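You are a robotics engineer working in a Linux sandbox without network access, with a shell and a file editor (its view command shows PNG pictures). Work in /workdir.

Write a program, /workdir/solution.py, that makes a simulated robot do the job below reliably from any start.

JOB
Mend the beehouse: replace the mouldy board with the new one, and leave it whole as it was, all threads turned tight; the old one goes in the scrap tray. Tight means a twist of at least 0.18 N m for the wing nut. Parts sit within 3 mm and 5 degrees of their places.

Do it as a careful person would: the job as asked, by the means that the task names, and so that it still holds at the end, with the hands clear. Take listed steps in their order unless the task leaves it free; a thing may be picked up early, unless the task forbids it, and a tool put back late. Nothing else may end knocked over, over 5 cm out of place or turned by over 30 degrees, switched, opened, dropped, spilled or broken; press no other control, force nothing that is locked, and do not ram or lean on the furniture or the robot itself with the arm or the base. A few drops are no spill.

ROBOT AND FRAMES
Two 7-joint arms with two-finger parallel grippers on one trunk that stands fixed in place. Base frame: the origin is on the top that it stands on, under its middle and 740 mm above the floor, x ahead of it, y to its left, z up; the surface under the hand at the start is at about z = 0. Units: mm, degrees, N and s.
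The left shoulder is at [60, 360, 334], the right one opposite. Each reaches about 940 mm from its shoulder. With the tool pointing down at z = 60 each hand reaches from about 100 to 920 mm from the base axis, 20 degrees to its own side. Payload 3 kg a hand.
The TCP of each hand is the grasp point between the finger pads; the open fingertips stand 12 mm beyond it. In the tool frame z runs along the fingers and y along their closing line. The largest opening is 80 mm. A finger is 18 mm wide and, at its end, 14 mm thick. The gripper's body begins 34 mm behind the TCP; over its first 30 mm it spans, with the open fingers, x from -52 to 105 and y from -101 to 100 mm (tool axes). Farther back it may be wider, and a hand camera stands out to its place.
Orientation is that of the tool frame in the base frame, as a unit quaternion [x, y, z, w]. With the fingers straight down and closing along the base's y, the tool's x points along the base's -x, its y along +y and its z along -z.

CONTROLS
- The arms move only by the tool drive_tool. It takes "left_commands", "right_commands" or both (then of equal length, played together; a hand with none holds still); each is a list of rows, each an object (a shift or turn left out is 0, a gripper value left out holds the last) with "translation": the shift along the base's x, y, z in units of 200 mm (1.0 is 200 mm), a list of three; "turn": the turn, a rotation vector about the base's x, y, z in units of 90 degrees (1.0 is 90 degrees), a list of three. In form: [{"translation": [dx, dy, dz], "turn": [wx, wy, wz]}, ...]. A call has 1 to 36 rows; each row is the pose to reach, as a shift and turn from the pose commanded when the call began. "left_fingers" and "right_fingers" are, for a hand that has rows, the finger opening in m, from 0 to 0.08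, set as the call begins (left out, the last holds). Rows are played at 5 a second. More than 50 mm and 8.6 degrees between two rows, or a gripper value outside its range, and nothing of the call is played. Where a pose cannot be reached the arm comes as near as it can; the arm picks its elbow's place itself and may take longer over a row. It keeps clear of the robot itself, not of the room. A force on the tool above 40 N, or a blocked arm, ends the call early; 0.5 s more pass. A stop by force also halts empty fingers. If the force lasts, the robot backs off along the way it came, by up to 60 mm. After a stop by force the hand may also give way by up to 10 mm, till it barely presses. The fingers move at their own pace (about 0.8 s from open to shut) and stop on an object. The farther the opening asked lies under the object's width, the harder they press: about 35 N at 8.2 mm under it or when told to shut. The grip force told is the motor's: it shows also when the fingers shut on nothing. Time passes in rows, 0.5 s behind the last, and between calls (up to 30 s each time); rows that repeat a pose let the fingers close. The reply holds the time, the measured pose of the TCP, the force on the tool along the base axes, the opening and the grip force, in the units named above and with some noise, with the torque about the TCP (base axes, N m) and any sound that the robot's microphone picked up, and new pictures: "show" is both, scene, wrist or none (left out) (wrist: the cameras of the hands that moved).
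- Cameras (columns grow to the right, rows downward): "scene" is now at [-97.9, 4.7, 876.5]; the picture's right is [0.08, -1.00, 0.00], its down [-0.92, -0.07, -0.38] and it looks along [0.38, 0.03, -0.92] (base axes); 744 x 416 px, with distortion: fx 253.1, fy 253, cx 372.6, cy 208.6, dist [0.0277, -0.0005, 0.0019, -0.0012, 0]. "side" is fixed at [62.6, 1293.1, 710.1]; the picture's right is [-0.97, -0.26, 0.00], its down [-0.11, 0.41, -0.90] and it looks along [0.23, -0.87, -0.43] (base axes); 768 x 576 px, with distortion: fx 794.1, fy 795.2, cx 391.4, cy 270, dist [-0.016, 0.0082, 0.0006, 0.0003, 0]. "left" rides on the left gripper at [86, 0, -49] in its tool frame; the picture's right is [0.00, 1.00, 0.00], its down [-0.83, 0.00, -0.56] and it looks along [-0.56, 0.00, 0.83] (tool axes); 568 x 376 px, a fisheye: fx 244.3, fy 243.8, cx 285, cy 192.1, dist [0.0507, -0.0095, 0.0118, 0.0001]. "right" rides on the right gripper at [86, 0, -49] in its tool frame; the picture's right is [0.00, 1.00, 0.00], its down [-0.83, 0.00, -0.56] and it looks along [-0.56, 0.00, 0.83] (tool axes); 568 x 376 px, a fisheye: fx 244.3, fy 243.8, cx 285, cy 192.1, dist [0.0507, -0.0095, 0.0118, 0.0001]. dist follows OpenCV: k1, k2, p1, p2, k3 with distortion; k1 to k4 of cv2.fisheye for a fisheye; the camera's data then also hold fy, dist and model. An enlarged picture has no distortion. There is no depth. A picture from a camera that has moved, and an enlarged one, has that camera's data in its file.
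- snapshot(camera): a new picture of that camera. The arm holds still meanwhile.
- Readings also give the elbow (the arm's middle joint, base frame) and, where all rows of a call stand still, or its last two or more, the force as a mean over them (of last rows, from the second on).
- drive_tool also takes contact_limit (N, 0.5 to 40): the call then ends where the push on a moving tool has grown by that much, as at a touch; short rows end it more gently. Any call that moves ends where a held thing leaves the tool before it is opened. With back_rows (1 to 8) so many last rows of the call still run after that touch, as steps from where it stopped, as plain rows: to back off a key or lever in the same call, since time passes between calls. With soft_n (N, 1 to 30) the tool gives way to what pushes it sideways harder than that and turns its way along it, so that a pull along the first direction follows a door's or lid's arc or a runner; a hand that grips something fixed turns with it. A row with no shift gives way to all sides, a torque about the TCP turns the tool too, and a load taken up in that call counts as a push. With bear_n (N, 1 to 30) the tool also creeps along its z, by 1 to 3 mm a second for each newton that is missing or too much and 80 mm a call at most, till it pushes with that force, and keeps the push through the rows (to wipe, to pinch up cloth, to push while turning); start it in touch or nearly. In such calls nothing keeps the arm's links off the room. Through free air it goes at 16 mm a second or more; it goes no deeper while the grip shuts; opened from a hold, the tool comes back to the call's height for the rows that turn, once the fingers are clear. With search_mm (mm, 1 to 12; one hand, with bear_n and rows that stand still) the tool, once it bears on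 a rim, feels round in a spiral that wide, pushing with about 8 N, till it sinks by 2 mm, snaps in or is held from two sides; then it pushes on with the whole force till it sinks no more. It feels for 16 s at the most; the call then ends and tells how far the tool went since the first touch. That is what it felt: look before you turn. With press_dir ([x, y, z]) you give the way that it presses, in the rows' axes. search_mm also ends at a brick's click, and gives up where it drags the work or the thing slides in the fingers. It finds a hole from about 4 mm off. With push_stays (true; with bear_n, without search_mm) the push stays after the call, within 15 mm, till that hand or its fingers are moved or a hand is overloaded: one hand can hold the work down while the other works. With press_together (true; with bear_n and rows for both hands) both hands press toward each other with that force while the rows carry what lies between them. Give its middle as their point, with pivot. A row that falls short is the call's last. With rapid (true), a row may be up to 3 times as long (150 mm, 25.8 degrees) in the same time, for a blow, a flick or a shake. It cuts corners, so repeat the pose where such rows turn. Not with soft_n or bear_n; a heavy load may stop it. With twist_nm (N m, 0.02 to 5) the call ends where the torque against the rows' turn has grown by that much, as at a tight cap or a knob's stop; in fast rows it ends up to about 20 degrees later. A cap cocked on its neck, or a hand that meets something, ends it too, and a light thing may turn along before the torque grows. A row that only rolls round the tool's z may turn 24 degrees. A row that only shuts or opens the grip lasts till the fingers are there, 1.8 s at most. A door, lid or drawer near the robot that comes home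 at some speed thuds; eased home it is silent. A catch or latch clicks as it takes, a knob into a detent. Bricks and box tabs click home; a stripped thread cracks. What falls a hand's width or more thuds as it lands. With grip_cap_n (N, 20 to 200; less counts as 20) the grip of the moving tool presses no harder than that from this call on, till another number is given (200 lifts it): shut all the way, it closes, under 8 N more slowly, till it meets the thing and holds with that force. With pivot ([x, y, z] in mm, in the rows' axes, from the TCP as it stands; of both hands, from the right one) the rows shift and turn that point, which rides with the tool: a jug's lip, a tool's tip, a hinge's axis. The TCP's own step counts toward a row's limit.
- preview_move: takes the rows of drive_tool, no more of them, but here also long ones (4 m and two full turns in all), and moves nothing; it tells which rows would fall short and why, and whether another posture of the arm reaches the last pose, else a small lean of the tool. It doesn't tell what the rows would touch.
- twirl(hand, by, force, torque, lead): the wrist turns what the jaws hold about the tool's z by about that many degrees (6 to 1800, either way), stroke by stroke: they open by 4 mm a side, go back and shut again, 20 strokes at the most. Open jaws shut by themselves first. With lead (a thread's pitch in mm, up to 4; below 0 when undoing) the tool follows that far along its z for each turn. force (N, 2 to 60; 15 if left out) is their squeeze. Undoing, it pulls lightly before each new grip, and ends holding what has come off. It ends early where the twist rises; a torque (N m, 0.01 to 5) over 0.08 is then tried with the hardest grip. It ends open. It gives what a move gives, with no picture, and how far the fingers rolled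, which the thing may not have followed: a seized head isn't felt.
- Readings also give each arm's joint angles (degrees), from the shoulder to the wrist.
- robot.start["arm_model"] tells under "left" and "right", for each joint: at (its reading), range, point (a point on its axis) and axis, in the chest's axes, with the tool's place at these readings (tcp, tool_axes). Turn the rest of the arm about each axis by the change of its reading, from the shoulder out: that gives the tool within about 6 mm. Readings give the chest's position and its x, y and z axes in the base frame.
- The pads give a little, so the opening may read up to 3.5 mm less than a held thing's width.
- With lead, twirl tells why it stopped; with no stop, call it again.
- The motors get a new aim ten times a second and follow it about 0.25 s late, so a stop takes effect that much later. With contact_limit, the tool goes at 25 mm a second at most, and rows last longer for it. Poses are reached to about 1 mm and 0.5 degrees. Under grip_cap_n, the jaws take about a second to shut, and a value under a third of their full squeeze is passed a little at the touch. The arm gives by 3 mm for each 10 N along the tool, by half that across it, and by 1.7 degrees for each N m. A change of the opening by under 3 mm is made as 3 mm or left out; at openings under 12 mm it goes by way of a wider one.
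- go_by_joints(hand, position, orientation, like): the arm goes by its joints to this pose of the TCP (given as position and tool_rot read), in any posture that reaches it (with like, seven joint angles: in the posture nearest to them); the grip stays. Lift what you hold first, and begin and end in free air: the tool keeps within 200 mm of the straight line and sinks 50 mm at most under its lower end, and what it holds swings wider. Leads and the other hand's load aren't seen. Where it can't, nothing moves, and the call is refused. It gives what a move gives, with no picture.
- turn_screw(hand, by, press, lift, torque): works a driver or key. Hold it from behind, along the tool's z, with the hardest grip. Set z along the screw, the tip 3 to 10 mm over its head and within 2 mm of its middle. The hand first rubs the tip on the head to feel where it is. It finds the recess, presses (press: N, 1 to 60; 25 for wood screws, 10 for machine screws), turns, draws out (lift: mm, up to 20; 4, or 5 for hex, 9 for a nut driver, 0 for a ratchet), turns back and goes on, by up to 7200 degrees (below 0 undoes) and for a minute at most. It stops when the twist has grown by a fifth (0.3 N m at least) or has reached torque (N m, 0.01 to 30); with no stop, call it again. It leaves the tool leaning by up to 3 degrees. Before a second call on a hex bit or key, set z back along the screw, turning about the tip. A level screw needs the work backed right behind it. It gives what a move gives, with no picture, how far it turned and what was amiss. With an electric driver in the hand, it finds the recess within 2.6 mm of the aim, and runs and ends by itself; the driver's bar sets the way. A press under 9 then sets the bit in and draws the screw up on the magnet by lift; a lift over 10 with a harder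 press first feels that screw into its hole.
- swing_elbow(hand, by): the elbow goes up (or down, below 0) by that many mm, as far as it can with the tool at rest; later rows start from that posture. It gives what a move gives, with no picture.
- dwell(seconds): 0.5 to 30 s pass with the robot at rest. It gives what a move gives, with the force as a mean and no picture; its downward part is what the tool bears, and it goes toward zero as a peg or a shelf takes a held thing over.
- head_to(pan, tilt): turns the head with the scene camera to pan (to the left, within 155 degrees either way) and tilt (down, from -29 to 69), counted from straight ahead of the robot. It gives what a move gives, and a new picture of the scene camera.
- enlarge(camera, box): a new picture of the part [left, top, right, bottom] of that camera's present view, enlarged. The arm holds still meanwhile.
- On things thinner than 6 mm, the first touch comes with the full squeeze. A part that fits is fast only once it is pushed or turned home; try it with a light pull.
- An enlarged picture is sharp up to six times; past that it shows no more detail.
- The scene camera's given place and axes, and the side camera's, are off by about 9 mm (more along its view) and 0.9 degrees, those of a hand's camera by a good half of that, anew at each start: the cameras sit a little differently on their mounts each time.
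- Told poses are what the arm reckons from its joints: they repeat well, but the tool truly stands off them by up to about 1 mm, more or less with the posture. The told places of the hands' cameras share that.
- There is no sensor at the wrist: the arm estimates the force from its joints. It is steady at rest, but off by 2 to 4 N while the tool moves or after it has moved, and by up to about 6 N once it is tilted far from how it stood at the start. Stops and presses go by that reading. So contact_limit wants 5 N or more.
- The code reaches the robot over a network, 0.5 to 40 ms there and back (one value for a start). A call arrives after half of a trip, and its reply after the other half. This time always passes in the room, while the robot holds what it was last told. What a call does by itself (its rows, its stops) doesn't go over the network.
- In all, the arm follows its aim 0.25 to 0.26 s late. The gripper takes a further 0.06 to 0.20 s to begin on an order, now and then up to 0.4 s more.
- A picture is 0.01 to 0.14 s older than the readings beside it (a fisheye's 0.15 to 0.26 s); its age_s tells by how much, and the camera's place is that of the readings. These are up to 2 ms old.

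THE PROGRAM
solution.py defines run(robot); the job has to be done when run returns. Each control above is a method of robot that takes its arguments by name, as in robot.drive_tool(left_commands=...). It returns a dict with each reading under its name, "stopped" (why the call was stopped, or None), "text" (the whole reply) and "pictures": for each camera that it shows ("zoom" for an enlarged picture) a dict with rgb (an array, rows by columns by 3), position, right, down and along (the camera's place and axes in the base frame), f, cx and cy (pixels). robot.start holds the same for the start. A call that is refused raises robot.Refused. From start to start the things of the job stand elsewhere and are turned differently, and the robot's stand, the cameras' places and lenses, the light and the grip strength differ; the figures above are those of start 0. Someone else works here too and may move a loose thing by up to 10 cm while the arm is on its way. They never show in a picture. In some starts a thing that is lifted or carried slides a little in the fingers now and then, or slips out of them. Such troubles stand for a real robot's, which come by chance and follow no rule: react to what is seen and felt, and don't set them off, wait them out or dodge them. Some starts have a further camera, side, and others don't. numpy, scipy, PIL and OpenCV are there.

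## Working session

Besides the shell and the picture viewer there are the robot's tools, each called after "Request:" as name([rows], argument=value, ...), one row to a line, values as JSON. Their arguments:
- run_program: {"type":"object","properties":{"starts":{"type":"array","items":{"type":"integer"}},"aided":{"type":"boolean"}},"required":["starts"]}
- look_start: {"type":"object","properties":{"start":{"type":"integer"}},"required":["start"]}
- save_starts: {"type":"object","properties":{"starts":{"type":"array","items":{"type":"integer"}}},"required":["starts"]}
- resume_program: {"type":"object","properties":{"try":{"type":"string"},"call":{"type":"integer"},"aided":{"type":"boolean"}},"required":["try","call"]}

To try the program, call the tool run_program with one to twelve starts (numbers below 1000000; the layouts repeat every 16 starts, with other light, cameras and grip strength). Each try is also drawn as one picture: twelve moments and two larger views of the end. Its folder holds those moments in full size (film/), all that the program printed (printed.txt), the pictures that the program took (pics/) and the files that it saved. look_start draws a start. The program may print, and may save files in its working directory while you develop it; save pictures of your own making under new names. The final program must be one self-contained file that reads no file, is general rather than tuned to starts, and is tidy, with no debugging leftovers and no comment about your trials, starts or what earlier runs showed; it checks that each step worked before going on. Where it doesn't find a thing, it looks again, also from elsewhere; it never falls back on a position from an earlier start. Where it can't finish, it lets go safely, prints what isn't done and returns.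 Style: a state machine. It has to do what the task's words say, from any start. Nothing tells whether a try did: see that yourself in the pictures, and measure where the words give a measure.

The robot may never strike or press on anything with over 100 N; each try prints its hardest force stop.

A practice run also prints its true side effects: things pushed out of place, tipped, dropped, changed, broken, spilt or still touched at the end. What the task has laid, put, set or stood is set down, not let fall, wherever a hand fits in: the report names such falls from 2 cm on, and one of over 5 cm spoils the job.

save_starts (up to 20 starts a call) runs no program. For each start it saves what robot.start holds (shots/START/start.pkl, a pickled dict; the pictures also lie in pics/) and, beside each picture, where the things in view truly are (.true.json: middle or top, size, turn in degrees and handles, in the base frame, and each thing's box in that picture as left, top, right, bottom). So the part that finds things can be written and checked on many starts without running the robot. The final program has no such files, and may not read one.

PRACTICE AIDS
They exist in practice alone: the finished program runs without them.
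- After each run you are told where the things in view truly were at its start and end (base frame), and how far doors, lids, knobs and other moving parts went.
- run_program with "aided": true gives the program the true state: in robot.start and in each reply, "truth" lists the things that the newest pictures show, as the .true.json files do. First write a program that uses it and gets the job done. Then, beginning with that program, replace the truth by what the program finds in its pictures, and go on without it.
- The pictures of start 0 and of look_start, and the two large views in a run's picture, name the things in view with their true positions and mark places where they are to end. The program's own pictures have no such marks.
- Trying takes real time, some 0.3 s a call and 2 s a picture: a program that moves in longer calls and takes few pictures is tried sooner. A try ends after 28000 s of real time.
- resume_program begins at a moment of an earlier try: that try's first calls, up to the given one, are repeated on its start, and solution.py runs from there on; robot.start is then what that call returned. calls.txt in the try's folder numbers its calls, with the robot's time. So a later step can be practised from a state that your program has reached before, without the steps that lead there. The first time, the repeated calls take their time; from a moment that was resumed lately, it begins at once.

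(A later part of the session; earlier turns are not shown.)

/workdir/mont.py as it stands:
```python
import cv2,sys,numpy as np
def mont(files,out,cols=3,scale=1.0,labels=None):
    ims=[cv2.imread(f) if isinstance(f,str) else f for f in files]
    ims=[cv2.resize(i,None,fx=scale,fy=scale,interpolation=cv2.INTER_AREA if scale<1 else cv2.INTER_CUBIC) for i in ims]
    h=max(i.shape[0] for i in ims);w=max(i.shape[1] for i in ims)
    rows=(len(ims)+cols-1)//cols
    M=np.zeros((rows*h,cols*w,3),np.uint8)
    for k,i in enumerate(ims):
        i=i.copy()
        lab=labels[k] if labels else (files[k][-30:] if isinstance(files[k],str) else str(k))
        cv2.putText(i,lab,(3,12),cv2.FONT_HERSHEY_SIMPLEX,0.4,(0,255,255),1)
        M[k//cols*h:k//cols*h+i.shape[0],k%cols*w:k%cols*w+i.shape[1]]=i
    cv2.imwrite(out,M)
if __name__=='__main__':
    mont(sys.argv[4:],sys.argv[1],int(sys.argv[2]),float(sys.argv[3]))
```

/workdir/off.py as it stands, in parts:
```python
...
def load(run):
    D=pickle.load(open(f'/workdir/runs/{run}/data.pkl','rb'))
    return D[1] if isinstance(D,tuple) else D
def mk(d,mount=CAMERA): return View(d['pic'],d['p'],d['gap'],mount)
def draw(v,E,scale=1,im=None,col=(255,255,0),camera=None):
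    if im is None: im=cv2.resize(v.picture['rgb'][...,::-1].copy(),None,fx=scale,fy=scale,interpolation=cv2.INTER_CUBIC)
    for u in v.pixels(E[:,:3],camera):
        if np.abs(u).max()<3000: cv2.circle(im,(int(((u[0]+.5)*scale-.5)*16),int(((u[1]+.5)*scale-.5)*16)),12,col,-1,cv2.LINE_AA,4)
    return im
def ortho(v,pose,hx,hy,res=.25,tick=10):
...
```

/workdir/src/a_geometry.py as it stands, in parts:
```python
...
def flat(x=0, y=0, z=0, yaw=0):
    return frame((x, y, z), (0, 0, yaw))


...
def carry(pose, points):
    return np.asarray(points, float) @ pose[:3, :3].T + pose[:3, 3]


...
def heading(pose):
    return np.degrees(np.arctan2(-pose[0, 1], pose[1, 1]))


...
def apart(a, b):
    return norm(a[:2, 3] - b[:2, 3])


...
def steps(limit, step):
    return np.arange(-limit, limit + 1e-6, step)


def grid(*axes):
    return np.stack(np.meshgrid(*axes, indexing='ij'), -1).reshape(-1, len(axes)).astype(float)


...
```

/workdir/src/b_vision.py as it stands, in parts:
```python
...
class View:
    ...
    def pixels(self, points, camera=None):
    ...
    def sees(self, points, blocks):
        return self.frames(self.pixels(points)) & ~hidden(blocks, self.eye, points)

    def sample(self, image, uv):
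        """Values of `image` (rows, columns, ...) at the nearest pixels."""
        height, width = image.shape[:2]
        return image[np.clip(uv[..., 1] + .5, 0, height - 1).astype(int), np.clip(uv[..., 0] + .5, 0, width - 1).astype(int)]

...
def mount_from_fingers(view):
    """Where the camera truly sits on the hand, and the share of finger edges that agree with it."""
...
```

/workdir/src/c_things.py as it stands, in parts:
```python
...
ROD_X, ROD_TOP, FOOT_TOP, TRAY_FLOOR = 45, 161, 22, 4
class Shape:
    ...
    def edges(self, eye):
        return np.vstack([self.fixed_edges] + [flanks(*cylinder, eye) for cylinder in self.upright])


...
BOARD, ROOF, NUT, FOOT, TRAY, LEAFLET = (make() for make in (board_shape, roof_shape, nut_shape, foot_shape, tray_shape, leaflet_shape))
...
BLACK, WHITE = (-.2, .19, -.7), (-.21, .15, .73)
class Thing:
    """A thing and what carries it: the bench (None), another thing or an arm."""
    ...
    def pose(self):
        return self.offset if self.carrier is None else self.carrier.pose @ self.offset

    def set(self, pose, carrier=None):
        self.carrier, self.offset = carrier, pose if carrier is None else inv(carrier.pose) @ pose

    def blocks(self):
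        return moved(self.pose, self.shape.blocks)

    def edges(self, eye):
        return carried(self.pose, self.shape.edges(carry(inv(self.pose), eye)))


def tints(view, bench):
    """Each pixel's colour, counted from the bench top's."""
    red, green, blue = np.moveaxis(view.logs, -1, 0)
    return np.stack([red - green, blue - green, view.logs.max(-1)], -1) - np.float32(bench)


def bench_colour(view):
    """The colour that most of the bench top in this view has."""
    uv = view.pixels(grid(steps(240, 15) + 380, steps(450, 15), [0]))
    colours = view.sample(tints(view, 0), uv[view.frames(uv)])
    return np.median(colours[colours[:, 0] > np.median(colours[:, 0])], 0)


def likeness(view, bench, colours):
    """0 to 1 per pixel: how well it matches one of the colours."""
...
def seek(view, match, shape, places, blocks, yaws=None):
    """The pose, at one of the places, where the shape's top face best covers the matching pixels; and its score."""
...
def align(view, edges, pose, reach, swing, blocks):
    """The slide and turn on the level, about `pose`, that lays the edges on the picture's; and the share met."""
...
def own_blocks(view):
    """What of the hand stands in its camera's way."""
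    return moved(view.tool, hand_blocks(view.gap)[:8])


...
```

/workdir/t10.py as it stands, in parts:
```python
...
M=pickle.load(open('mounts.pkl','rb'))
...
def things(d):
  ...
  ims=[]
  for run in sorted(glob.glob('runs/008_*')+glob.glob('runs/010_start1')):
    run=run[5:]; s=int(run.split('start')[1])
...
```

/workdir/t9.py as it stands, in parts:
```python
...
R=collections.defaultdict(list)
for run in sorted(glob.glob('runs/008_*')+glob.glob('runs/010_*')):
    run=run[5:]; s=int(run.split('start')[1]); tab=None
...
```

```bash
cd /workdir && python - <<'EOF'
from off import *
for run in ['010_start1','010_start5']:
  for i,d in enumerate(load(run)):
    tag=d['tag'].split()
    if tag[0] in('held','beside','over','nutheld','overtray'):
        name={'roof':'nest roof','nut':'wing','nutheld':'wing','overtray':'mouldy'}.get(tag[-1],tag[-1])
        c=[t for t in d['truth'] if t['name'].startswith(name)]
        if not c: continue
        t=min(c,key=lambda t:norm(np.array(t['centre'])-d['p']))
        print(run,d['tag'],np.array(t['centre'])-d['p'],t.get('tilt'))
EOF
cat runs/010_start1/printed.txt | grep -v '^$' | tail -5 | cut -c1-600; cat runs/012_start11/log.txt | cut -c1-150 | head -90; cat solution.py
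```

```text
010_start1 nutheld [-0.5  0.3 -6.9] 0
010_start1 nutheld [-0.1 -0.5 -4.4] 0
010_start1 held roof [ -0.2   0.5 -17.7] 0
010_start1 held orange [12.9  0.3 -6.3] 0
010_start1 held green [13.5  0.3 -6. ] 0
010_start1 held mouldy [12.1  0.4 -8.9] 3
010_start1 overtray [ 10.5  -6.1 -12. ] 6
010_start1 held new [-12.2   3.7  -5.6] 0
010_start1 beside new [12.9  0.4 -5.7] 0
010_start1 over new [12.7  0.2 -5.8] 0
010_start1 held green [13.4 -0.4 -5.9] 0
010_start1 beside green [13.8  0.7 -5.6] 0
010_start1 over green [13.7  0.7 -5.7] 0
010_start1 held orange [12.5  0.7 -6.1] 0
010_start1 beside orange [12.4  0.3 -5.9] 0
010_start1 over orange [12.2  0.5 -6.2] 0
010_start1 beside roof [  0.3   0.2 -21. ] 0
010_start1 over roof [  1.    0.3 -21.2] 0
010_start1 over nut [ 0.2  0.1 -5.1] 0
010_start1 over nut [-0.8  0.6 -5.3] 0
010_start5 nutheld [ 0.9 -0.3 -5.2] 1
010_start5 nutheld [ 0.3  0.3 -4.9] 0
010_start5 held roof [ -0.3   0.4 -17.1] 0
010_start5 held orange [13.6 -0.1 -6.6] 0
010_start5 held green [13.4 -0.1 -5.9] 0
010_start5 held mouldy [12.7 -0.4 -5.7] 0
010_start5 overtray [12.9  2.9 -6. ] 0
010_start5 held new [-11.    7.3  -6.1] 0
010_start5 beside new [12.7 -0.1 -6.3] 0
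010_start5 over new [12.8  0.5 -6.5] 0
010_start5 held green [13.5 -0.4 -5.2] 0
010_start5 beside green [13.2  0.  -6.1] 0
010_start5 over green [13.1  0.5 -5.8] 0
010_start5 held orange [13.6  0.1 -6.2] 0
010_start5 beside orange [13.8  0.1 -5.8] 0
010_start5 over orange [13.   0.3 -6.4] 0
010_start5 beside roof [  0.6  -0.6 -16.6] 0
010_start5 over roof [  0.3   0.3 -15.9] 0
010_start5 over nut [ 1.6  0.5 -4.6] 0
010_start5 over nut [ 0.3 -0.6 -4.9] 0
k0 591.4 r [331.0 220.0 161.6] 131.1 e[0.0 0.0 0.0] F[-1 -2 0] Tz -0.12 g 34.9 j7 -67 el[150 -160 576]  
    dh 0.48 -0.12 0
k1 592.3 r [331.0 220.0 161.5] 121.1 e[0.0 0.0 -0.0] F[-1 0 -2] Tz -0.09 g 34.9 j7 -57 el[148 -159 576]  
    dh 0.49 -0.09 0
k2 593.2 r [330.9 219.9 161.5] 111.2 e[-0.1 -0.1 -0.0] F[1 -2 1] Tz -0.03 g 34.9 j7 -48 el[145 -158 576]  
    dh 0.6 -0.03 0
   SHOT s [('red nest board', [286.0, 221.0, 62.0], -90.0, 0), ('new board', [286.0, 221.0, 78.0], -90.0, 0), ('green nest board', [287.0, 221.0, 94.0
k3 594.2 r [330.9 219.9 161.5] 101.4 e[-0.1 -0.1 0.0] F[1 -0 0] Tz -0.07 g 34.9 j7 -39 el[143 -156 576]  
    dh 0.85 -0.07 0
k4 595.2 r [330.8 219.9 161.5] 91.5 e[-0.2 -0.1 0.0] F[1 -1 1] Tz -0.03 g 34.9 j7 -30 el[140 -155 575]  
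    dh 0.87 -0.03 0
k5 596.1 r [330.8 219.9 161.4] 81.4 e[-0.2 -0.1 -0.0] F[1 1 -0] Tz 0.03 g 34.9 j7 -21 el[133 -152 575]  
    dh 0.81 0.03 0
   SHOT s [('red nest board', [286.0, 221.0, 62.0], -90.0, 0), ('new board', [286.0, 221.0, 78.0], -90.0, 0), ('green nest board', [287.0, 221.0, 94.0
k6 597.1 r [330.8 219.9 161.4] 71.3 e[-0.2 -0.1 -0.0] F[1 -1 -0] Tz 0.16 g 34.9 j7 -11 el[131 -151 575]  
    dh 0.7 0.16 0
k7 598.0 r [330.7 219.9 161.4] 61.2 e[-0.3 -0.1 0.0] F[2 1 1] Tz 0.10 g 34.9 j7 -2 el[128 -149 574]  
    dh 0.59 0.1 0
k8 599.0 r [330.7 220.0 161.3] 51.4 e[-0.3 0.0 -0.0] F[1 -1 -0] Tz 0.06 g 34.9 j7 7 el[125 -148 574]  
    dh 0.85 0.06 0
   SHOT s [('red nest board', [286.0, 221.0, 62.0], -90.0, 0), ('new board', [286.0, 221.0, 78.0], -90.0, 0), ('green nest board', [287.0, 221.0, 94.0
k9 599.9 r [330.6 220.0 161.3] 41.5 e[-0.4 0.0 -0.0] F[-0 -1 -0] Tz 0.11 g 34.9 j7 17 el[122 -147 574]  
    dh 0.88 0.11 0
k10 600.9 r [330.6 220.0 161.3] 31.6 e[-0.4 0.0 0.0] F[0 -1 -1] Tz 0.16 g 34.9 j7 26 el[119 -146 573]  
    dh 0.98 0.16 0
k11 601.8 r [330.6 220.1 161.3] 21.3 e[-0.4 0.1 0.0] F[-1 -2 -0] Tz 0.16 g 34.9 j7 35 el[113 -142 572]  
    dh 0.72 0.16 0
   SHOT s [('red nest board', [286.0, 221.0, 62.0], -90.0, 0), ('new board', [286.0, 221.0, 78.0], -90.0, 0), ('green nest board', [287.0, 221.0, 94.0
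 605.0 r [331.3 220.5 161.9] -158.9 e[0.3 0.5 0.6] F[-1 1 -0] Tz -0.11 g 48.1 j7 -132 el[172 -170 575]  
 606.5 r [331.0 220.0 161.9] -158.8 e[0.0 0.0 0.6] F[-0 0 0] Tz -0.25 g 34.7 j7 -132 el[172 -170 575]  
k0 607.5 r [331.2 220.0 161.9] -168.5 e[0.2 0.0 0.7] F[-0 0 0] Tz 0.28 g 34.6 j7 -123 el[170 -169 575]  
    dh 0.89 0.28 0
k1 608.4 r [331.2 220.0 161.9] -179.4 e[0.2 0.0 0.7] F[1 0 0] Tz -0.14 g 33.5 j7 -113 el[166 -168 576]  
    dh -0.02 -0.14 0
k2 609.9 r [333.6 218.9 162.2] 170.1 e[2.6 -1.1 1.0] F[4 -2 -0] Tz -0.38 g 20.2 j7 -103 el[164 -167 577]  
    dh -0.46 -0.38 0
   SHOT s [('red nest board', [286.0, 223.0, 62.0], -89.0, 0), ('new board', [286.0, 223.0, 78.0], -89.0, 0), ('green nest board', [286.0, 222.0, 94.0
k3 611.3 r [332.0 220.4 162.4] 160.7 e[1.0 0.4 1.2] F[2 0 2] Tz 0.08 g 13.1 j7 -94 el[161 -166 576]  
    dh 0.07 0.08 0
k4 612.3 r [331.3 220.4 162.3] 151.6 e[0.3 0.4 1.2] F[0 -1 0] Tz 0.20 g 13.3 j7 -85 el[158 -164 576]  
    dh 1.03 0.2 0
k5 613.2 r [331.3 220.2 162.2] 141.2 e[0.3 0.2 1.1] F[-0 -1 2] Tz 0.12 g 13.9 j7 -76 el[152 -161 576]  
    dh 0.62 0.12 0
   SHOT s [('red nest board', [285.0, 221.0, 62.0], -89.0, 0), ('new board', [286.0, 221.0, 78.0], -89.0, 0), ('green nest board', [286.0, 221.0, 94.0
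k6 614.2 r [331.3 219.9 162.1] 131.2 e[0.3 -0.1 1.0] F[-1 -0 2] Tz -0.07 g 13.9 j7 -67 el[149 -160 576]  
    dh 0.63 -0.07 0
k7 615.1 r [331.0 219.8 162.1] 120.9 e[0.0 -0.2 1.1] F[-3 -3 2] Tz -0.20 g 13.7 j7 -57 el[147 -158 576]  
    dh 0.33 -0.2 0
k8 616.1 r [330.6 220.0 162.1] 111.1 e[-0.4 0.0 1.1] F[-0 -0 0] Tz 0.04 g 13.1 j7 -48 el[144 -157 576]  
    dh 0.5 0.04 0
   SHOT s [('red nest board', [285.0, 221.0, 62.0], -89.0, 0), ('new board', [286.0, 221.0, 78.0], -89.0, 0), ('green nest board', [286.0, 221.0, 94.0
k9 617.1 r [330.5 219.9 162.1] 101.8 e[-0.5 -0.1 1.1] F[-2 -2 1] Tz 0.07 g 13.3 j7 -39 el[142 -156 576]  
    dh 1.18 0.07 0
k10 618.0 r [330.2 219.8 162.2] 91.8 e[-0.8 -0.2 1.2] F[-3 -2 0] Tz 0.28 g 13.3 j7 -30 el[139 -155 576]  
    dh 1.19 0.28 0
k11 618.9 r [330.6 220.1 162.1] 82.1 e[-0.4 0.1 1.2] F[-2 -1 0] Tz 0.65 g 14.0 j7 -21 el[137 -153 575]  
    dh 1.54 0.65 0
   SHOT s [('red nest board', [286.0, 222.0, 62.0], -90.0, 0), ('new board', [286.0, 222.0, 78.0], -90.0, 0), ('green nest board', [286.0, 222.0, 94.0
k12 619.9 r [331.2 219.5 162.1] 71.7 e[0.2 -0.5 1.2] F[-1 -1 0] Tz 0.51 g 13.9 j7 -12 el[130 -151 575]  
    dh 1.11 0.51 0
k13 620.9 r [331.2 219.4 162.1] 61.7 e[0.2 -0.6 1.2] F[0 -1 0] Tz 0.56 g 13.9 j7 -3 el[128 -150 575]  
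    dh 1.16 0.56 0
k14 621.8 r [330.2 220.1 162.0] 52.0 e[-0.8 0.1 1.2] F[-4 0 0] Tz 0.49 g 13.9 j7 7 el[124 -148 574]  
    dh 1.36 0.49 0
   SHOT s [('red nest board', [292.0, 244.0, 62.0], -120.0, 0), ('new board', [292.0, 244.0, 78.0], -120.0, 0), ('green nest board', [293.0, 244.0, 94
k15 622.8 r [331.8 219.8 162.0] 41.9 e[0.8 -0.2 1.2] F[0 -1 1] Tz 0.34 g 13.9 j7 16 el[122 -147 574]  
    dh 1.35 0.34 0
k16 623.7 r [331.0 220.0 162.0] 31.8 e[0.0 0.0 1.2] F[-0 2 0] Tz 0.34 g 13.9 j7 26 el[119 -145 573]  
    dh 1.2 0.34 0
k17 624.7 r [331.5 219.9 162.1] 21.6 e[0.5 -0.1 1.3] F[-1 1 -1] Tz 0.32 g 13.9 j7 35 el[116 -144 573]  
    dh 0.97 0.32 0
   SHOT s [('red nest board', [311.0, 260.0, 62.0], -151.0, 0), ('new board', [311.0, 259.0, 78.0], -151.0, 0), ('green nest board', [311.0, 259.0, 94
 628.3 r [330.9 220.5 161.5] -158.6 e[-0.1 0.5 0.7] F[-0 -1 -1] Tz -0.09 g 47.9 j7 -132 el[174 -172 575]  
 630.0 r [331.4 220.3 161.7] -158.4 e[0.4 0.3 0.9] F[1 1 -1] Tz 0.45 g 13.9 j7 -132 el[175 -172 575]  
k0 631.0 r [330.8 220.6 161.7] -168.2 e[-0.2 0.6 1.0] F[-2 -3 3] Tz 0.45 g 13.9 j7 -123 el[172 -170 575]  
    dh 1.23 0.45 0
k1 631.9 r [331.4 220.4 161.7] -178.4 e[0.4 0.4 1.0] F[1 1 1] Tz 0.26 g 13.9 j7 -114 el[165 -167 576]  
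    dh 1.01 0.26 0
k2 632.8 r [330.8 220.6 161.7] 171.7 e[-0.2 0.6 1.0] F[1 1 1] Tz 0.43 g 13.9 j7 -105 el[162 -166 576]  
    dh 1.15 0.43 0
   SHOT s [('red nest board', [333.0, 265.0, 62.0], 179.0, 0), ('new board', [333.0, 265.0, 78.0], 179.0, 0), ('green nest board', [333.0, 264.0, 94.0
k3 633.8 r [331.2 220.5 161.7] 161.8 e[0.2 0.5 1.1] F[0 -2 2] Tz 0.47 g 13.9 j7 -95 el[160 -164 576]  
    dh 1.22 0.47 0
k4 634.8 r [331.8 219.2 161.7] 151.8 e[0.8 -0.8 1.1] F[2 1 -1] Tz 0.29 g 13.9 j7 -86 el[157 -164 577]  
    dh 1.17 0.29 0
k5 635.7 r [330.8 220.6 161.9] 141.8 e[-0.2 0.6 1.3] F[1 2 -1] Tz 0.32 g 13.9 j7 -76 el[154 -162 576]  
    dh 1.23 0.32 0
   SHOT s [('red nest board', [355.0, 258.0, 62.0], 149.0, 0), ('new board', [355.0, 258.0, 78.0], 149.0, 0), ('green nest board', [355.0, 258.0, 94.0
k6 636.7 r [330.8 219.4 161.7] 131.9 e[-0.2 -0.6 1.1] F[-1 -1 0] Tz 0.72 g 13.9 j7 -67 el[152 -161 577]  
    dh 1.36 0.72 0
import sys; sys.path.insert(0,'/workdir')
from core import *
def run(robot):
    A=Arm(robot,'right')
    x,y,z=A.pose[:3,3]
    for n in range(3):
        h=heading(A.aim)
        for k in range(12 if n==0 else 18):
            T=shifted(A.aim@frame(turn=(0,0,10)),z=-.028)
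            A.play([T]*2,tag=f'k{k}')
            log('    dh',round(wrap(heading(A.pose)-heading(A.aim)),2),A.torque[2],A.o['text'].count('crack'))
            if k%3==2: A.shot('s')
        T=A.aim@frame(turn=(0,0,-180)); A.play([A.aim]*3+[A.aim@frame(turn=(0,0,-22.5*k)) for k in range(1,9)],gap=48); A.play([A.aim]*4,gap=0)
    A.play([A.aim]*4,gap=50); A.shot('s')
    print('\n'*40)
```

```bash
cd /workdir && python - <<'EOF'
from off import *
ims=[]
for run in ['010_start13','010_start11']:
    D=load(run); mount,_=mount_from_fingers(mk(D[0]))
    for i in (3,):
        v=mk(D[i],mount); print(D[i]['p'])
        ims.append(ortho(v,flat(50,100,0,90),450,200,1,50))
mont(ims,'v/a.png',1,1)
o=pickle.load(open('shots/9/start.pkl','rb'))
import json; print(json.dumps(o['arm_model']['right'])[:1500]); print(o['pictures'].keys())
EOF
ls shots/9/pics start0/pics
```

```text
[189.7 119.9 199.9]
[240.4 219.6 199.7]
{"at": [10.09, -13.2, 5.94, 119.46, 1.36, 73.67, 15.45], "range": [[-164.0, 164.0], [-99.0, 99.0], [-164.0, 164.0], [6.0, 174.0], [-164.0, 164.0], [-33.0, 179.0], [-209.0, 119.0]], "point": [[60.0, -360.0, 0.0], [60.0, -360.0, 0.0], [-11.0, -372.6, 307.7], [66.1, -350.2, 326.4], [443.1, -243.7, 297.6], [443.1, -243.7, 297.6], [527.9, -220.3, 190.6]], "axis": [[0.0, 0.0, 1.0], [-0.1751, 0.9845, 0.0], [-0.2247, -0.04, 0.9736], [-0.2735, 0.9616, -0.0236], [0.9249, 0.2561, -0.2812], [-0.2671, 0.9637, -0.0009], [0.0002, -0.0008, -1.0]], "slides": [false, false, false, false, false, false, false], "tcp": [527.9, -220.4, 90.6], "tool_axes": [[-1.0, -0.0007, -0.0002], [-0.0007, 1.0, -0.0008], [0.0002, -0.0008, -1.0]]}
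dict_keys(['scene', 'right', 'left', 'side'])
shots/9/pics:
000_left.json
000_left.png
000_left.true.json
000_right.json
000_right.png
000_right.true.json
000_scene.json
000_scene.png
000_scene.true.json
000_side.json
000_side.png
000_side.true.json

start0/pics:
000_left.json
000_left.png
000_right.json
000_right.png
000_scene.json
000_scene.png
000_side.json
000_side.png
```

View /workdir/v/a.png

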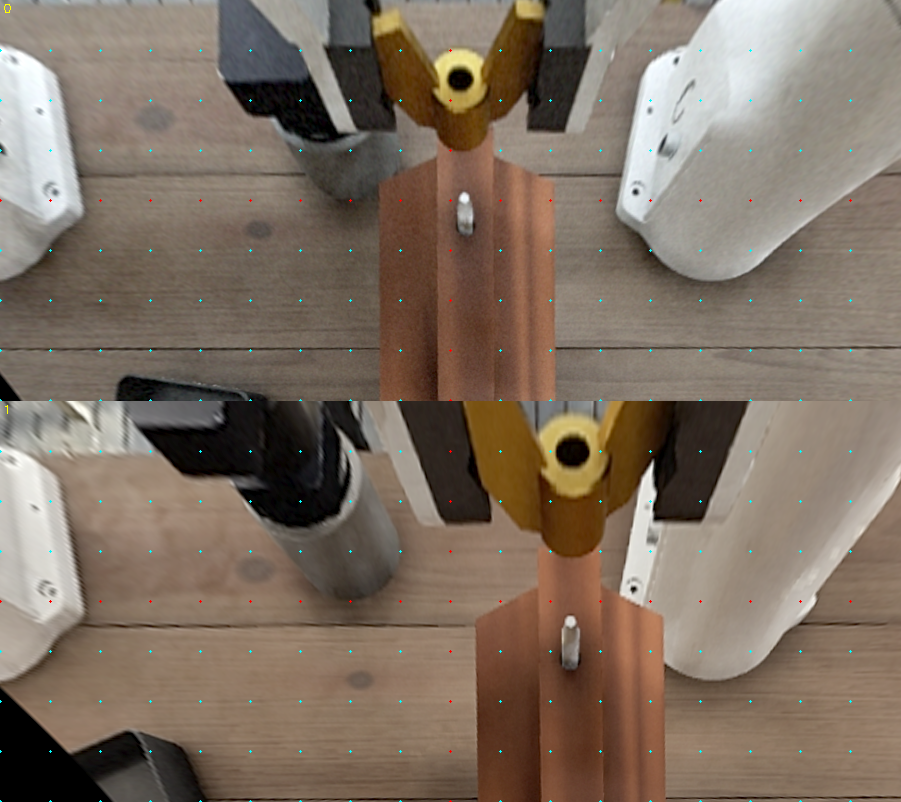

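```bash
cd /workdir
cat >> src/c_things.py <<'EOF'


def closed_end(view, pose, blocks):
    """Above 0 where the board's end wall lies at its +x end: only at the open end do grooves break the top face."""
    contrast = []
    for end in (-1, 1):
        along = end * np.array([69.5, 71, 72.5])
        groove, rib = (carry(pose, grid(along, across, [16])) for across in ((-22, -11, 11, 22), (-3, -1, 1, 3)))
        seen = view.sees(groove, blocks) & view.sees(rib, blocks)
        if seen.sum() < 5:
            return 0
        groove, rib = (view.sample(view.logs, view.pixels(points[seen])) for points in (groove, rib))
        contrast.append(np.median(norm(groove - rib, axis=1)))
    return contrast[0] - contrast[1]


def rib_colours(view, bench, pose, blocks):
    """The colours along a board's middle rib."""
    points = grid(steps(70, 2), steps(5, 2.5), [16])
    points = carry(pose, points[np.abs(np.abs(points[:, 0]) - ROD_X) > 6])
    return view.sample(tints(view, bench), view.pixels(points[view.sees(points, blocks)]))
EOF
cat > t14.py <<'EOF'
from t10 import *
LF={0:(600,98,-88),1:(583,154,-90),2:(577,0,-88),3:(604,224,-91),4:(572,89,-79),5:(570,48,-84),6:(504,89,-89),7:(577,78,-85),8:(555,70,-84),9:(528,94,-74),10:(611,217,-102),11:(596,206,-94),12:(585,155,-74),13:(589,198,-92),14:(549,165,-85),15:(571,181,-101)}
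ims=[]
for run in sorted(glob.glob('runs/008_*')+glob.glob('runs/010_*')):
    run=run[5:]; s=int(run.split('start')[1]); D=load(run); bench=None
    for i,d in enumerate(D):
        if d['tag']=='fingers' or 'model' not in d['pic']: continue
        v=mk(d,M[s,d.get('side','right')] if (s,d.get('side','right')) in M else CAMERA); TT=things(d); blocks=own_blocks(v)+[b for U in TT for b in U.blocks()]
        if d['tag']=='survey' and bench is None:
            bench=bench_colour(v); t=time.time()
            P,sc=seek(v,likeness(v,bench,[WHITE]),LEAFLET,grid(steps(330,12)+390,steps(650,12),[0]),own_blocks(v),steps(45,3))
            T=Thing('l',LEAFLET); T.set(P); c,sh=align(v,T.edges(v.eye),P,30,6,own_blocks(v)); T.set(c@P)
            e=lambda P:np.r_[P[:2,3]-LF[s][:2],heading(P)-LF[s][2]-90]
            print(run,'leaflet',round(sc,2),e(P),e(T.pose),round(sh,2),round(time.time()-t,1)); ims.append(draw(v,T.edges(v.eye)))
        tag=d['tag'].split()
        if tag[0] in('pre','on','survey','down'):
            for T in TT:
                if T.shape is BOARD and (T.name==tag[-1] or tag[0]=='survey' and T.name=='new'):
                    cor,sh=align(v,T.edges(v.eye),T.pose,4,2,blocks); P=cor@T.pose; T.set(P); blocks=own_blocks(v)+[b for U in TT for b in U.blocks()]
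                    c=rib_colours(v,bench,P,blocks)
                    if len(c)<20: continue
                    sp=np.diff(np.percentile(c,(15,85),axis=0),axis=0)[0]
                    print('  ',d['tag'],f'{sh:.2f} end {closed_end(v,P,blocks):.2f}',np.median(c,0),sp)
mont(ims,'v/a.png',4,.8)
EOF
python t14.py | paste - - | cut -c1-200
```

```text
008_start11 leaflet 0.88 [ 4. -4.  4.] [ 2.69 -0.66  0.27] 0.65 1.2	   survey 0.85 end 1.41 [-0.1  -0.6   0.68] [0.05 0.08 0.17]
008_start13 leaflet 0.91 [-1. -8.  2.] [ 1.85 -1.24 -0.03] 0.67 1.0	   survey 0.95 end 0.73 [-0.06 -0.66  0.82] [0.03 0.09 0.14]
008_start14 leaflet 0.94 [  3. -11.   1.] [ 3.85 -1.95 -0.55] 0.62 1.2	   survey 0.88 end 1.05 [-0.07 -0.66  0.75] [0.04 0.08 0.19]
008_start4 leaflet 0.92 [ 4. -7.  1.] [ 1.44 -0.25 -0.44] 0.62 1.0	   survey 0.87 end 1.40 [-0.1  -0.56  0.84] [0.04 0.08 0.17]
008_start5 leaflet 0.93 [ 6. -2.  0.] [ 4.95 -3.68  3.15] 0.61 0.8	   survey 0.92 end 0.62 [-0.03 -0.67  0.69] [0.05 0.12 0.19]
008_start9 leaflet 0.93 [12.  0. -1.] [ 2.56 -1.76 -0.27] 0.59 1.0	   survey 0.89 end 0.00 [-0.07 -0.65  0.8 ] [0.04 0.08 0.14]
010_start1 leaflet 0.9 [5. 0. 3.] [ 3.32 -1.66 -0.23] 0.68 1.0	   survey 0.80 end 0.76 [-0.09 -0.61  0.67] [0.04 0.13 0.14]
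   pre orange 0.88 end 0.00 [ 0.46 -0.47  0.31] [0.27 0.34 0.38]	   down orange 0.85 end 2.17 [ 0.52 -0.6   0.33] [0.22 0.3  0.6 ]
   pre green 0.90 end 1.00 [-0.7  -0.35 -0.22] [0.23 0.25 0.65]	  ? bowl base [215.0, -770.0, 61.0]
   down green 0.87 end 1.81 [-0.74 -0.42 -0.15] [0.12 0.26 0.8 ]	   pre mouldy 0.78 end 1.00 [-0.2  -0.03 -0.27] [0.16 0.51 0.77]
   pre new 0.73 end 2.82 [ 0.01 -0.8   0.48] [0.12 0.22 0.31]	   on new 0.96 end 0.79 [-0.03 -0.72  0.7 ] [0.1  0.16 0.21]
  ? bowl base [215.0, -770.0, 61.0]	   pre green 0.83 end 1.79 [-0.74 -0.42 -0.23] [0.11 0.24 0.83]
  ? bowl base [215.0, -770.0, 61.0]	  ? bowl base [215.0, -770.0, 61.0]
   on green 0.96 end 0.29 [-0.7  -0.36 -0.1 ] [0.12 0.11 0.43]	   pre orange 0.84 end 2.01 [ 0.51 -0.56  0.45] [0.23 0.31 0.57]
   on orange 0.88 end 0.00 [ 0.42 -0.44  0.53] [0.22 0.3  0.25]	010_start11 leaflet 0.84 [ 4. -4.  4.] [ 2.97 -0.1   0.28] 0.65 1.0
   survey 0.92 end 1.37 [-0.1  -0.58  0.68] [0.06 0.09 0.19]	   pre orange 0.89 end 0.61 [ 0.37 -0.44  0.38] [0.4  0.55 0.42]
   down orange 0.71 end 1.62 [ 0.48 -0.53  0.48] [0.19 0.23 0.55]	   pre green 0.89 end 0.00 [-0.69 -0.33  0.1 ] [0.5  0.63 0.64]
   down green 0.71 end 1.57 [-0.77 -0.47 -0.12] [0.11 0.22 0.74]	   pre mouldy 0.83 end 0.00 [-0.23  0.06 -0.08] [0.16 0.59 1.  ]
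   pre new 0.91 end 2.27 [ 0.01 -0.85  0.42] [0.08 0.1  0.22]	   on new 0.97 end 0.71 [-0.02 -0.76  0.49] [0.15 0.52 0.34]
   pre green 0.87 end 1.80 [-0.77 -0.48 -0.18] [0.11 0.23 0.68]	   on green 0.93 end 0.93 [-0.73 -0.39 -0.18] [0.17 0.19 0.45]
   pre orange 0.80 end 2.15 [ 0.49 -0.55  0.5 ] [0.16 0.22 0.51]	   on orange 0.97 end 1.08 [ 0.46 -0.48  0.55] [0.23 0.3  0.25]
010_start13 leaflet 0.88 [-1. -8.  2.] [ 1.73 -1.47 -0.14] 0.68 1.1	   survey 0.96 end 0.96 [-0.06 -0.64  0.82] [0.03 0.13 0.14]
   pre orange 0.98 end 1.56 [ 0.44 -0.44  0.4 ] [0.41 0.58 0.31]	   down orange 0.84 end 1.75 [ 0.54 -0.57  0.44] [0.3  0.43 0.62]
   pre green 0.96 end 1.21 [-0.68 -0.34 -0.03] [0.51 0.58 0.66]	   down green 0.99 end 1.94 [-0.78 -0.51 -0.23] [0.12 0.36 0.76]
   pre mouldy 0.89 end 0.00 [-0.19  0.07 -0.17] [0.11 0.36 0.79]	   pre new 0.99 end 1.45 [-0.03 -0.74  0.66] [0.05 0.11 0.09]
   on new 0.97 end 1.28 [-0.06 -0.65  0.81] [0.03 0.08 0.14]	   pre green 1.00 end 1.46 [-0.74 -0.44 -0.02] [0.08 0.14 0.38]
   on green 0.89 end 0.00 [-0.72 -0.37  0.14] [0.07 0.07 0.18]	   pre orange 1.00 end 1.76 [ 0.49 -0.53  0.6 ] [0.18 0.25 0.37]
   on orange 0.86 end 1.42 [ 0.37 -0.39  0.61] [0.08 0.08 0.18]	010_start5 leaflet 0.93 [ 6. -2.  0.] [ 0.37  0.01 -0.01] 0.6 0.9
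   survey 0.83 end 0.00 [-0.03 -0.66  0.72] [0.04 0.1  0.2 ]	   pre orange 0.90 end 1.39 [ 0.48 -0.46  0.52] [0.36 0.53 0.44]
   down orange 0.97 end 2.06 [ 0.52 -0.55  0.47] [0.27 0.37 0.75]	   pre green 0.92 end 1.09 [-0.74 -0.37 -0.2 ] [0.5  0.56 0.7 ]
   down green 1.00 end 1.80 [-0.78 -0.54 -0.31] [0.24 0.37 1.05]	   pre mouldy 0.87 end 0.98 [-0.21 -0.03 -0.32] [0.17 0.56 0.96]
   pre new 0.93 end 3.07 [ 0.04 -0.83  0.5 ] [0.09 0.24 0.51]	   on new 0.98 end 1.47 [ 0.03 -0.79  0.53] [0.09 0.18 0.41]
   pre green 0.99 end 1.79 [-0.77 -0.5  -0.22] [0.23 0.37 1.07]	   on green 0.97 end 0.63 [-0.75 -0.39 -0.11] [0.14 0.15 0.46]
   pre orange 0.99 end 2.40 [ 0.53 -0.57  0.38] [0.27 0.4  0.76]	   on orange 0.94 end 1.00 [ 0.5  -0.49  0.52] [0.15 0.22 0.37]
```

View /workdir/v/a.png

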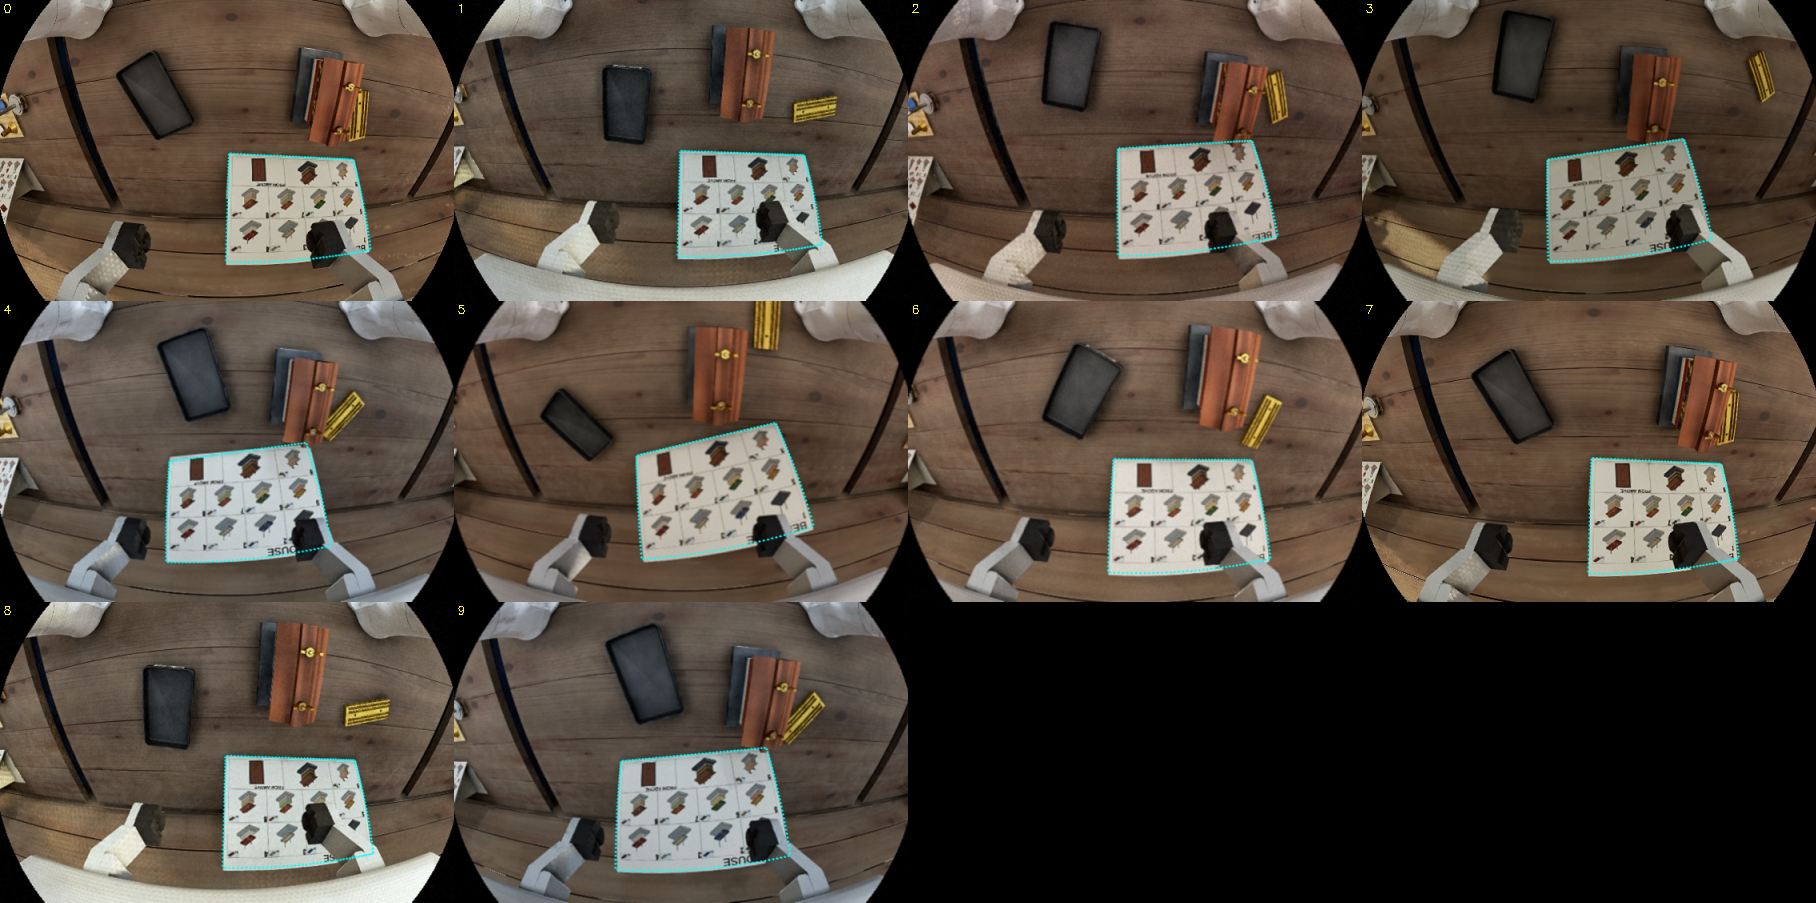

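```bash
cd /workdir && cat > t15.py <<'EOF'
from t10 import *
for run in sorted(glob.glob('runs/010_*')):
    run=run[5:]; s=int(run.split('start')[1]); D=load(run); bench=None; mount,_=mount_from_fingers(mk(D[0]))
    bench=bench_colour(mk(D[1],mount))
    for i,d in enumerate(D):
        if d['tag'].split()[0] not in('house','on'): continue
        v=mk(d,mount); TT=things(d); H=[T for T in TT if T.name=='slate'][0]
        T=max([T for T in TT if T.shape is BOARD and apart(T.pose,H.pose)<5],key=lambda T:T.pose[2,3])
        if 'roof' in d['tag']: continue
        blocks=own_blocks(v)+[b for U in TT for b in U.blocks()]
        cor,sh=align(v,T.edges(v.eye),T.pose,4,2,blocks); P=cor@T.pose; T.set(P); H.set(cor@H.pose); blocks=own_blocks(v)+[b for U in TT for b in U.blocks()]
        c=rib_colours(v,bench,P,blocks)
        sp=np.diff(np.percentile(c,(15,85),axis=0),axis=0)[0]; 
        print(run,d['tag'],T.name,f'{sh:.2f} end {closed_end(v,P,blocks):.2f}',len(c),np.median(c,0),sp,np.percentile(c[:,1],(5,10,50,90,95)),np.diff(np.percentile(c[:,1],(25,75))))
EOF
python t15.py | grep -v '?'
```

```text
010_start1 house orange 0.89 end 1.58 274 [ 0.4  -0.44  0.54] [0.24 0.12 0.25] [-0.5  -0.5  -0.44 -0.36 -0.2 ] [0.08]
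010_start1 house green 0.87 end 1.27 278 [-0.7  -0.36  0.08] [0.07 0.08 0.43] [-0.39 -0.39 -0.36 -0.29 -0.28] [0.05]
010_start1 house mouldy 0.79 end 0.45 278 [-0.19 -0.09 -0.17] [0.13 0.4  0.73] [-0.4  -0.33 -0.09  0.11  0.12] [0.29]
010_start1 on new new 0.96 end 0.99 240 [-0.03 -0.71  0.7 ] [0.1  0.16 0.21] [-0.8  -0.78 -0.71 -0.51 -0.13] [0.13]
010_start1 on green green 0.96 end 0.00 245 [-0.7  -0.36 -0.1 ] [0.12 0.11 0.42] [-0.41 -0.4  -0.36 -0.04  0.09] [0.08]
010_start1 on orange orange 0.88 end 1.26 256 [ 0.42 -0.44  0.53] [0.22 0.3  0.25] [-0.52 -0.5  -0.44 -0.07  0.12] [0.1]
010_start11 house orange 0.89 end 1.85 283 [ 0.44 -0.47  0.59] [0.25 0.14 0.29] [-0.54 -0.53 -0.47 -0.36 -0.21] [0.11]
010_start11 house green 0.92 end 1.56 283 [-0.73 -0.39 -0.03] [0.08 0.11 0.48] [-0.44 -0.43 -0.39 -0.3  -0.3 ] [0.07]
010_start11 house mouldy 0.84 end 0.70 277 [-0.19 -0.11 -0.21] [0.14 0.42 0.78] [-0.43 -0.36 -0.11  0.11  0.12] [0.3]
010_start11 on new new 0.97 end 0.77 224 [-0.02 -0.76  0.5 ] [0.15 0.25 0.29] [-0.91 -0.89 -0.76 -0.09  0.06] [0.19]
010_start11 on green green 0.93 end 0.93 238 [-0.73 -0.4  -0.19] [0.12 0.16 0.45] [-0.45 -0.44 -0.4  -0.04  0.1 ] [0.11]
010_start11 on orange orange 0.97 end 1.08 251 [ 0.46 -0.48  0.55] [0.23 0.29 0.25] [-0.55 -0.54 -0.48 -0.09  0.  ] [0.15]
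010_start13 house orange 0.95 end 2.02 278 [ 0.46 -0.46  0.52] [0.18 0.14 0.23] [-0.56 -0.53 -0.46 -0.37 -0.33] [0.1]
010_start13 house green 0.95 end 1.71 283 [-0.7  -0.37  0.11] [0.07 0.1  0.39] [-0.43 -0.42 -0.37 -0.3  -0.27] [0.06]
010_start13 house mouldy 0.87 end 0.62 283 [-0.19 -0.13 -0.26] [0.15 0.42 0.69] [-0.43 -0.37 -0.13  0.1   0.12] [0.31]
010_start13 on new red 0.95 end 1.10 252 [0.69 0.03 0.38] [0.17 0.07 0.45] [-0.03 -0.02  0.03  0.07  0.12] [0.05]
010_start13 on green red 0.94 end 1.20 252 [0.7  0.03 0.38] [0.17 0.07 0.45] [-0.02 -0.01  0.03  0.07  0.11] [0.05]
010_start13 on orange red 0.93 end 0.98 252 [0.7  0.02 0.33] [0.18 0.07 0.44] [-0.03 -0.02  0.02  0.07  0.11] [0.04]
010_start5 house orange 0.91 end 1.76 274 [ 0.48 -0.48  0.48] [0.18 0.13 0.38] [-0.56 -0.54 -0.48 -0.4  -0.25] [0.09]
010_start5 house green 0.92 end 1.60 274 [-0.75 -0.4   0.05] [0.09 0.08 0.47] [-0.43 -0.42 -0.4  -0.32 -0.31] [0.04]
010_start5 house mouldy 0.81 end 0.75 274 [-0.2  -0.1  -0.17] [0.17 0.43 0.68] [-0.46 -0.38 -0.1   0.11  0.12] [0.33]
010_start5 on new new 0.98 end 1.45 232 [ 0.03 -0.79  0.53] [0.09 0.18 0.39] [-0.91 -0.89 -0.79 -0.53 -0.01] [0.12]
010_start5 on green green 0.97 end 0.63 244 [-0.75 -0.39 -0.11] [0.14 0.16 0.46] [-0.44 -0.43 -0.39 -0.15  0.11] [0.08]
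010_start5 on orange orange 0.94 end 1.00 253 [ 0.5  -0.49  0.52] [0.17 0.24 0.38] [-0.55 -0.54 -0.49 -0.08 -0.01] [0.1]
```

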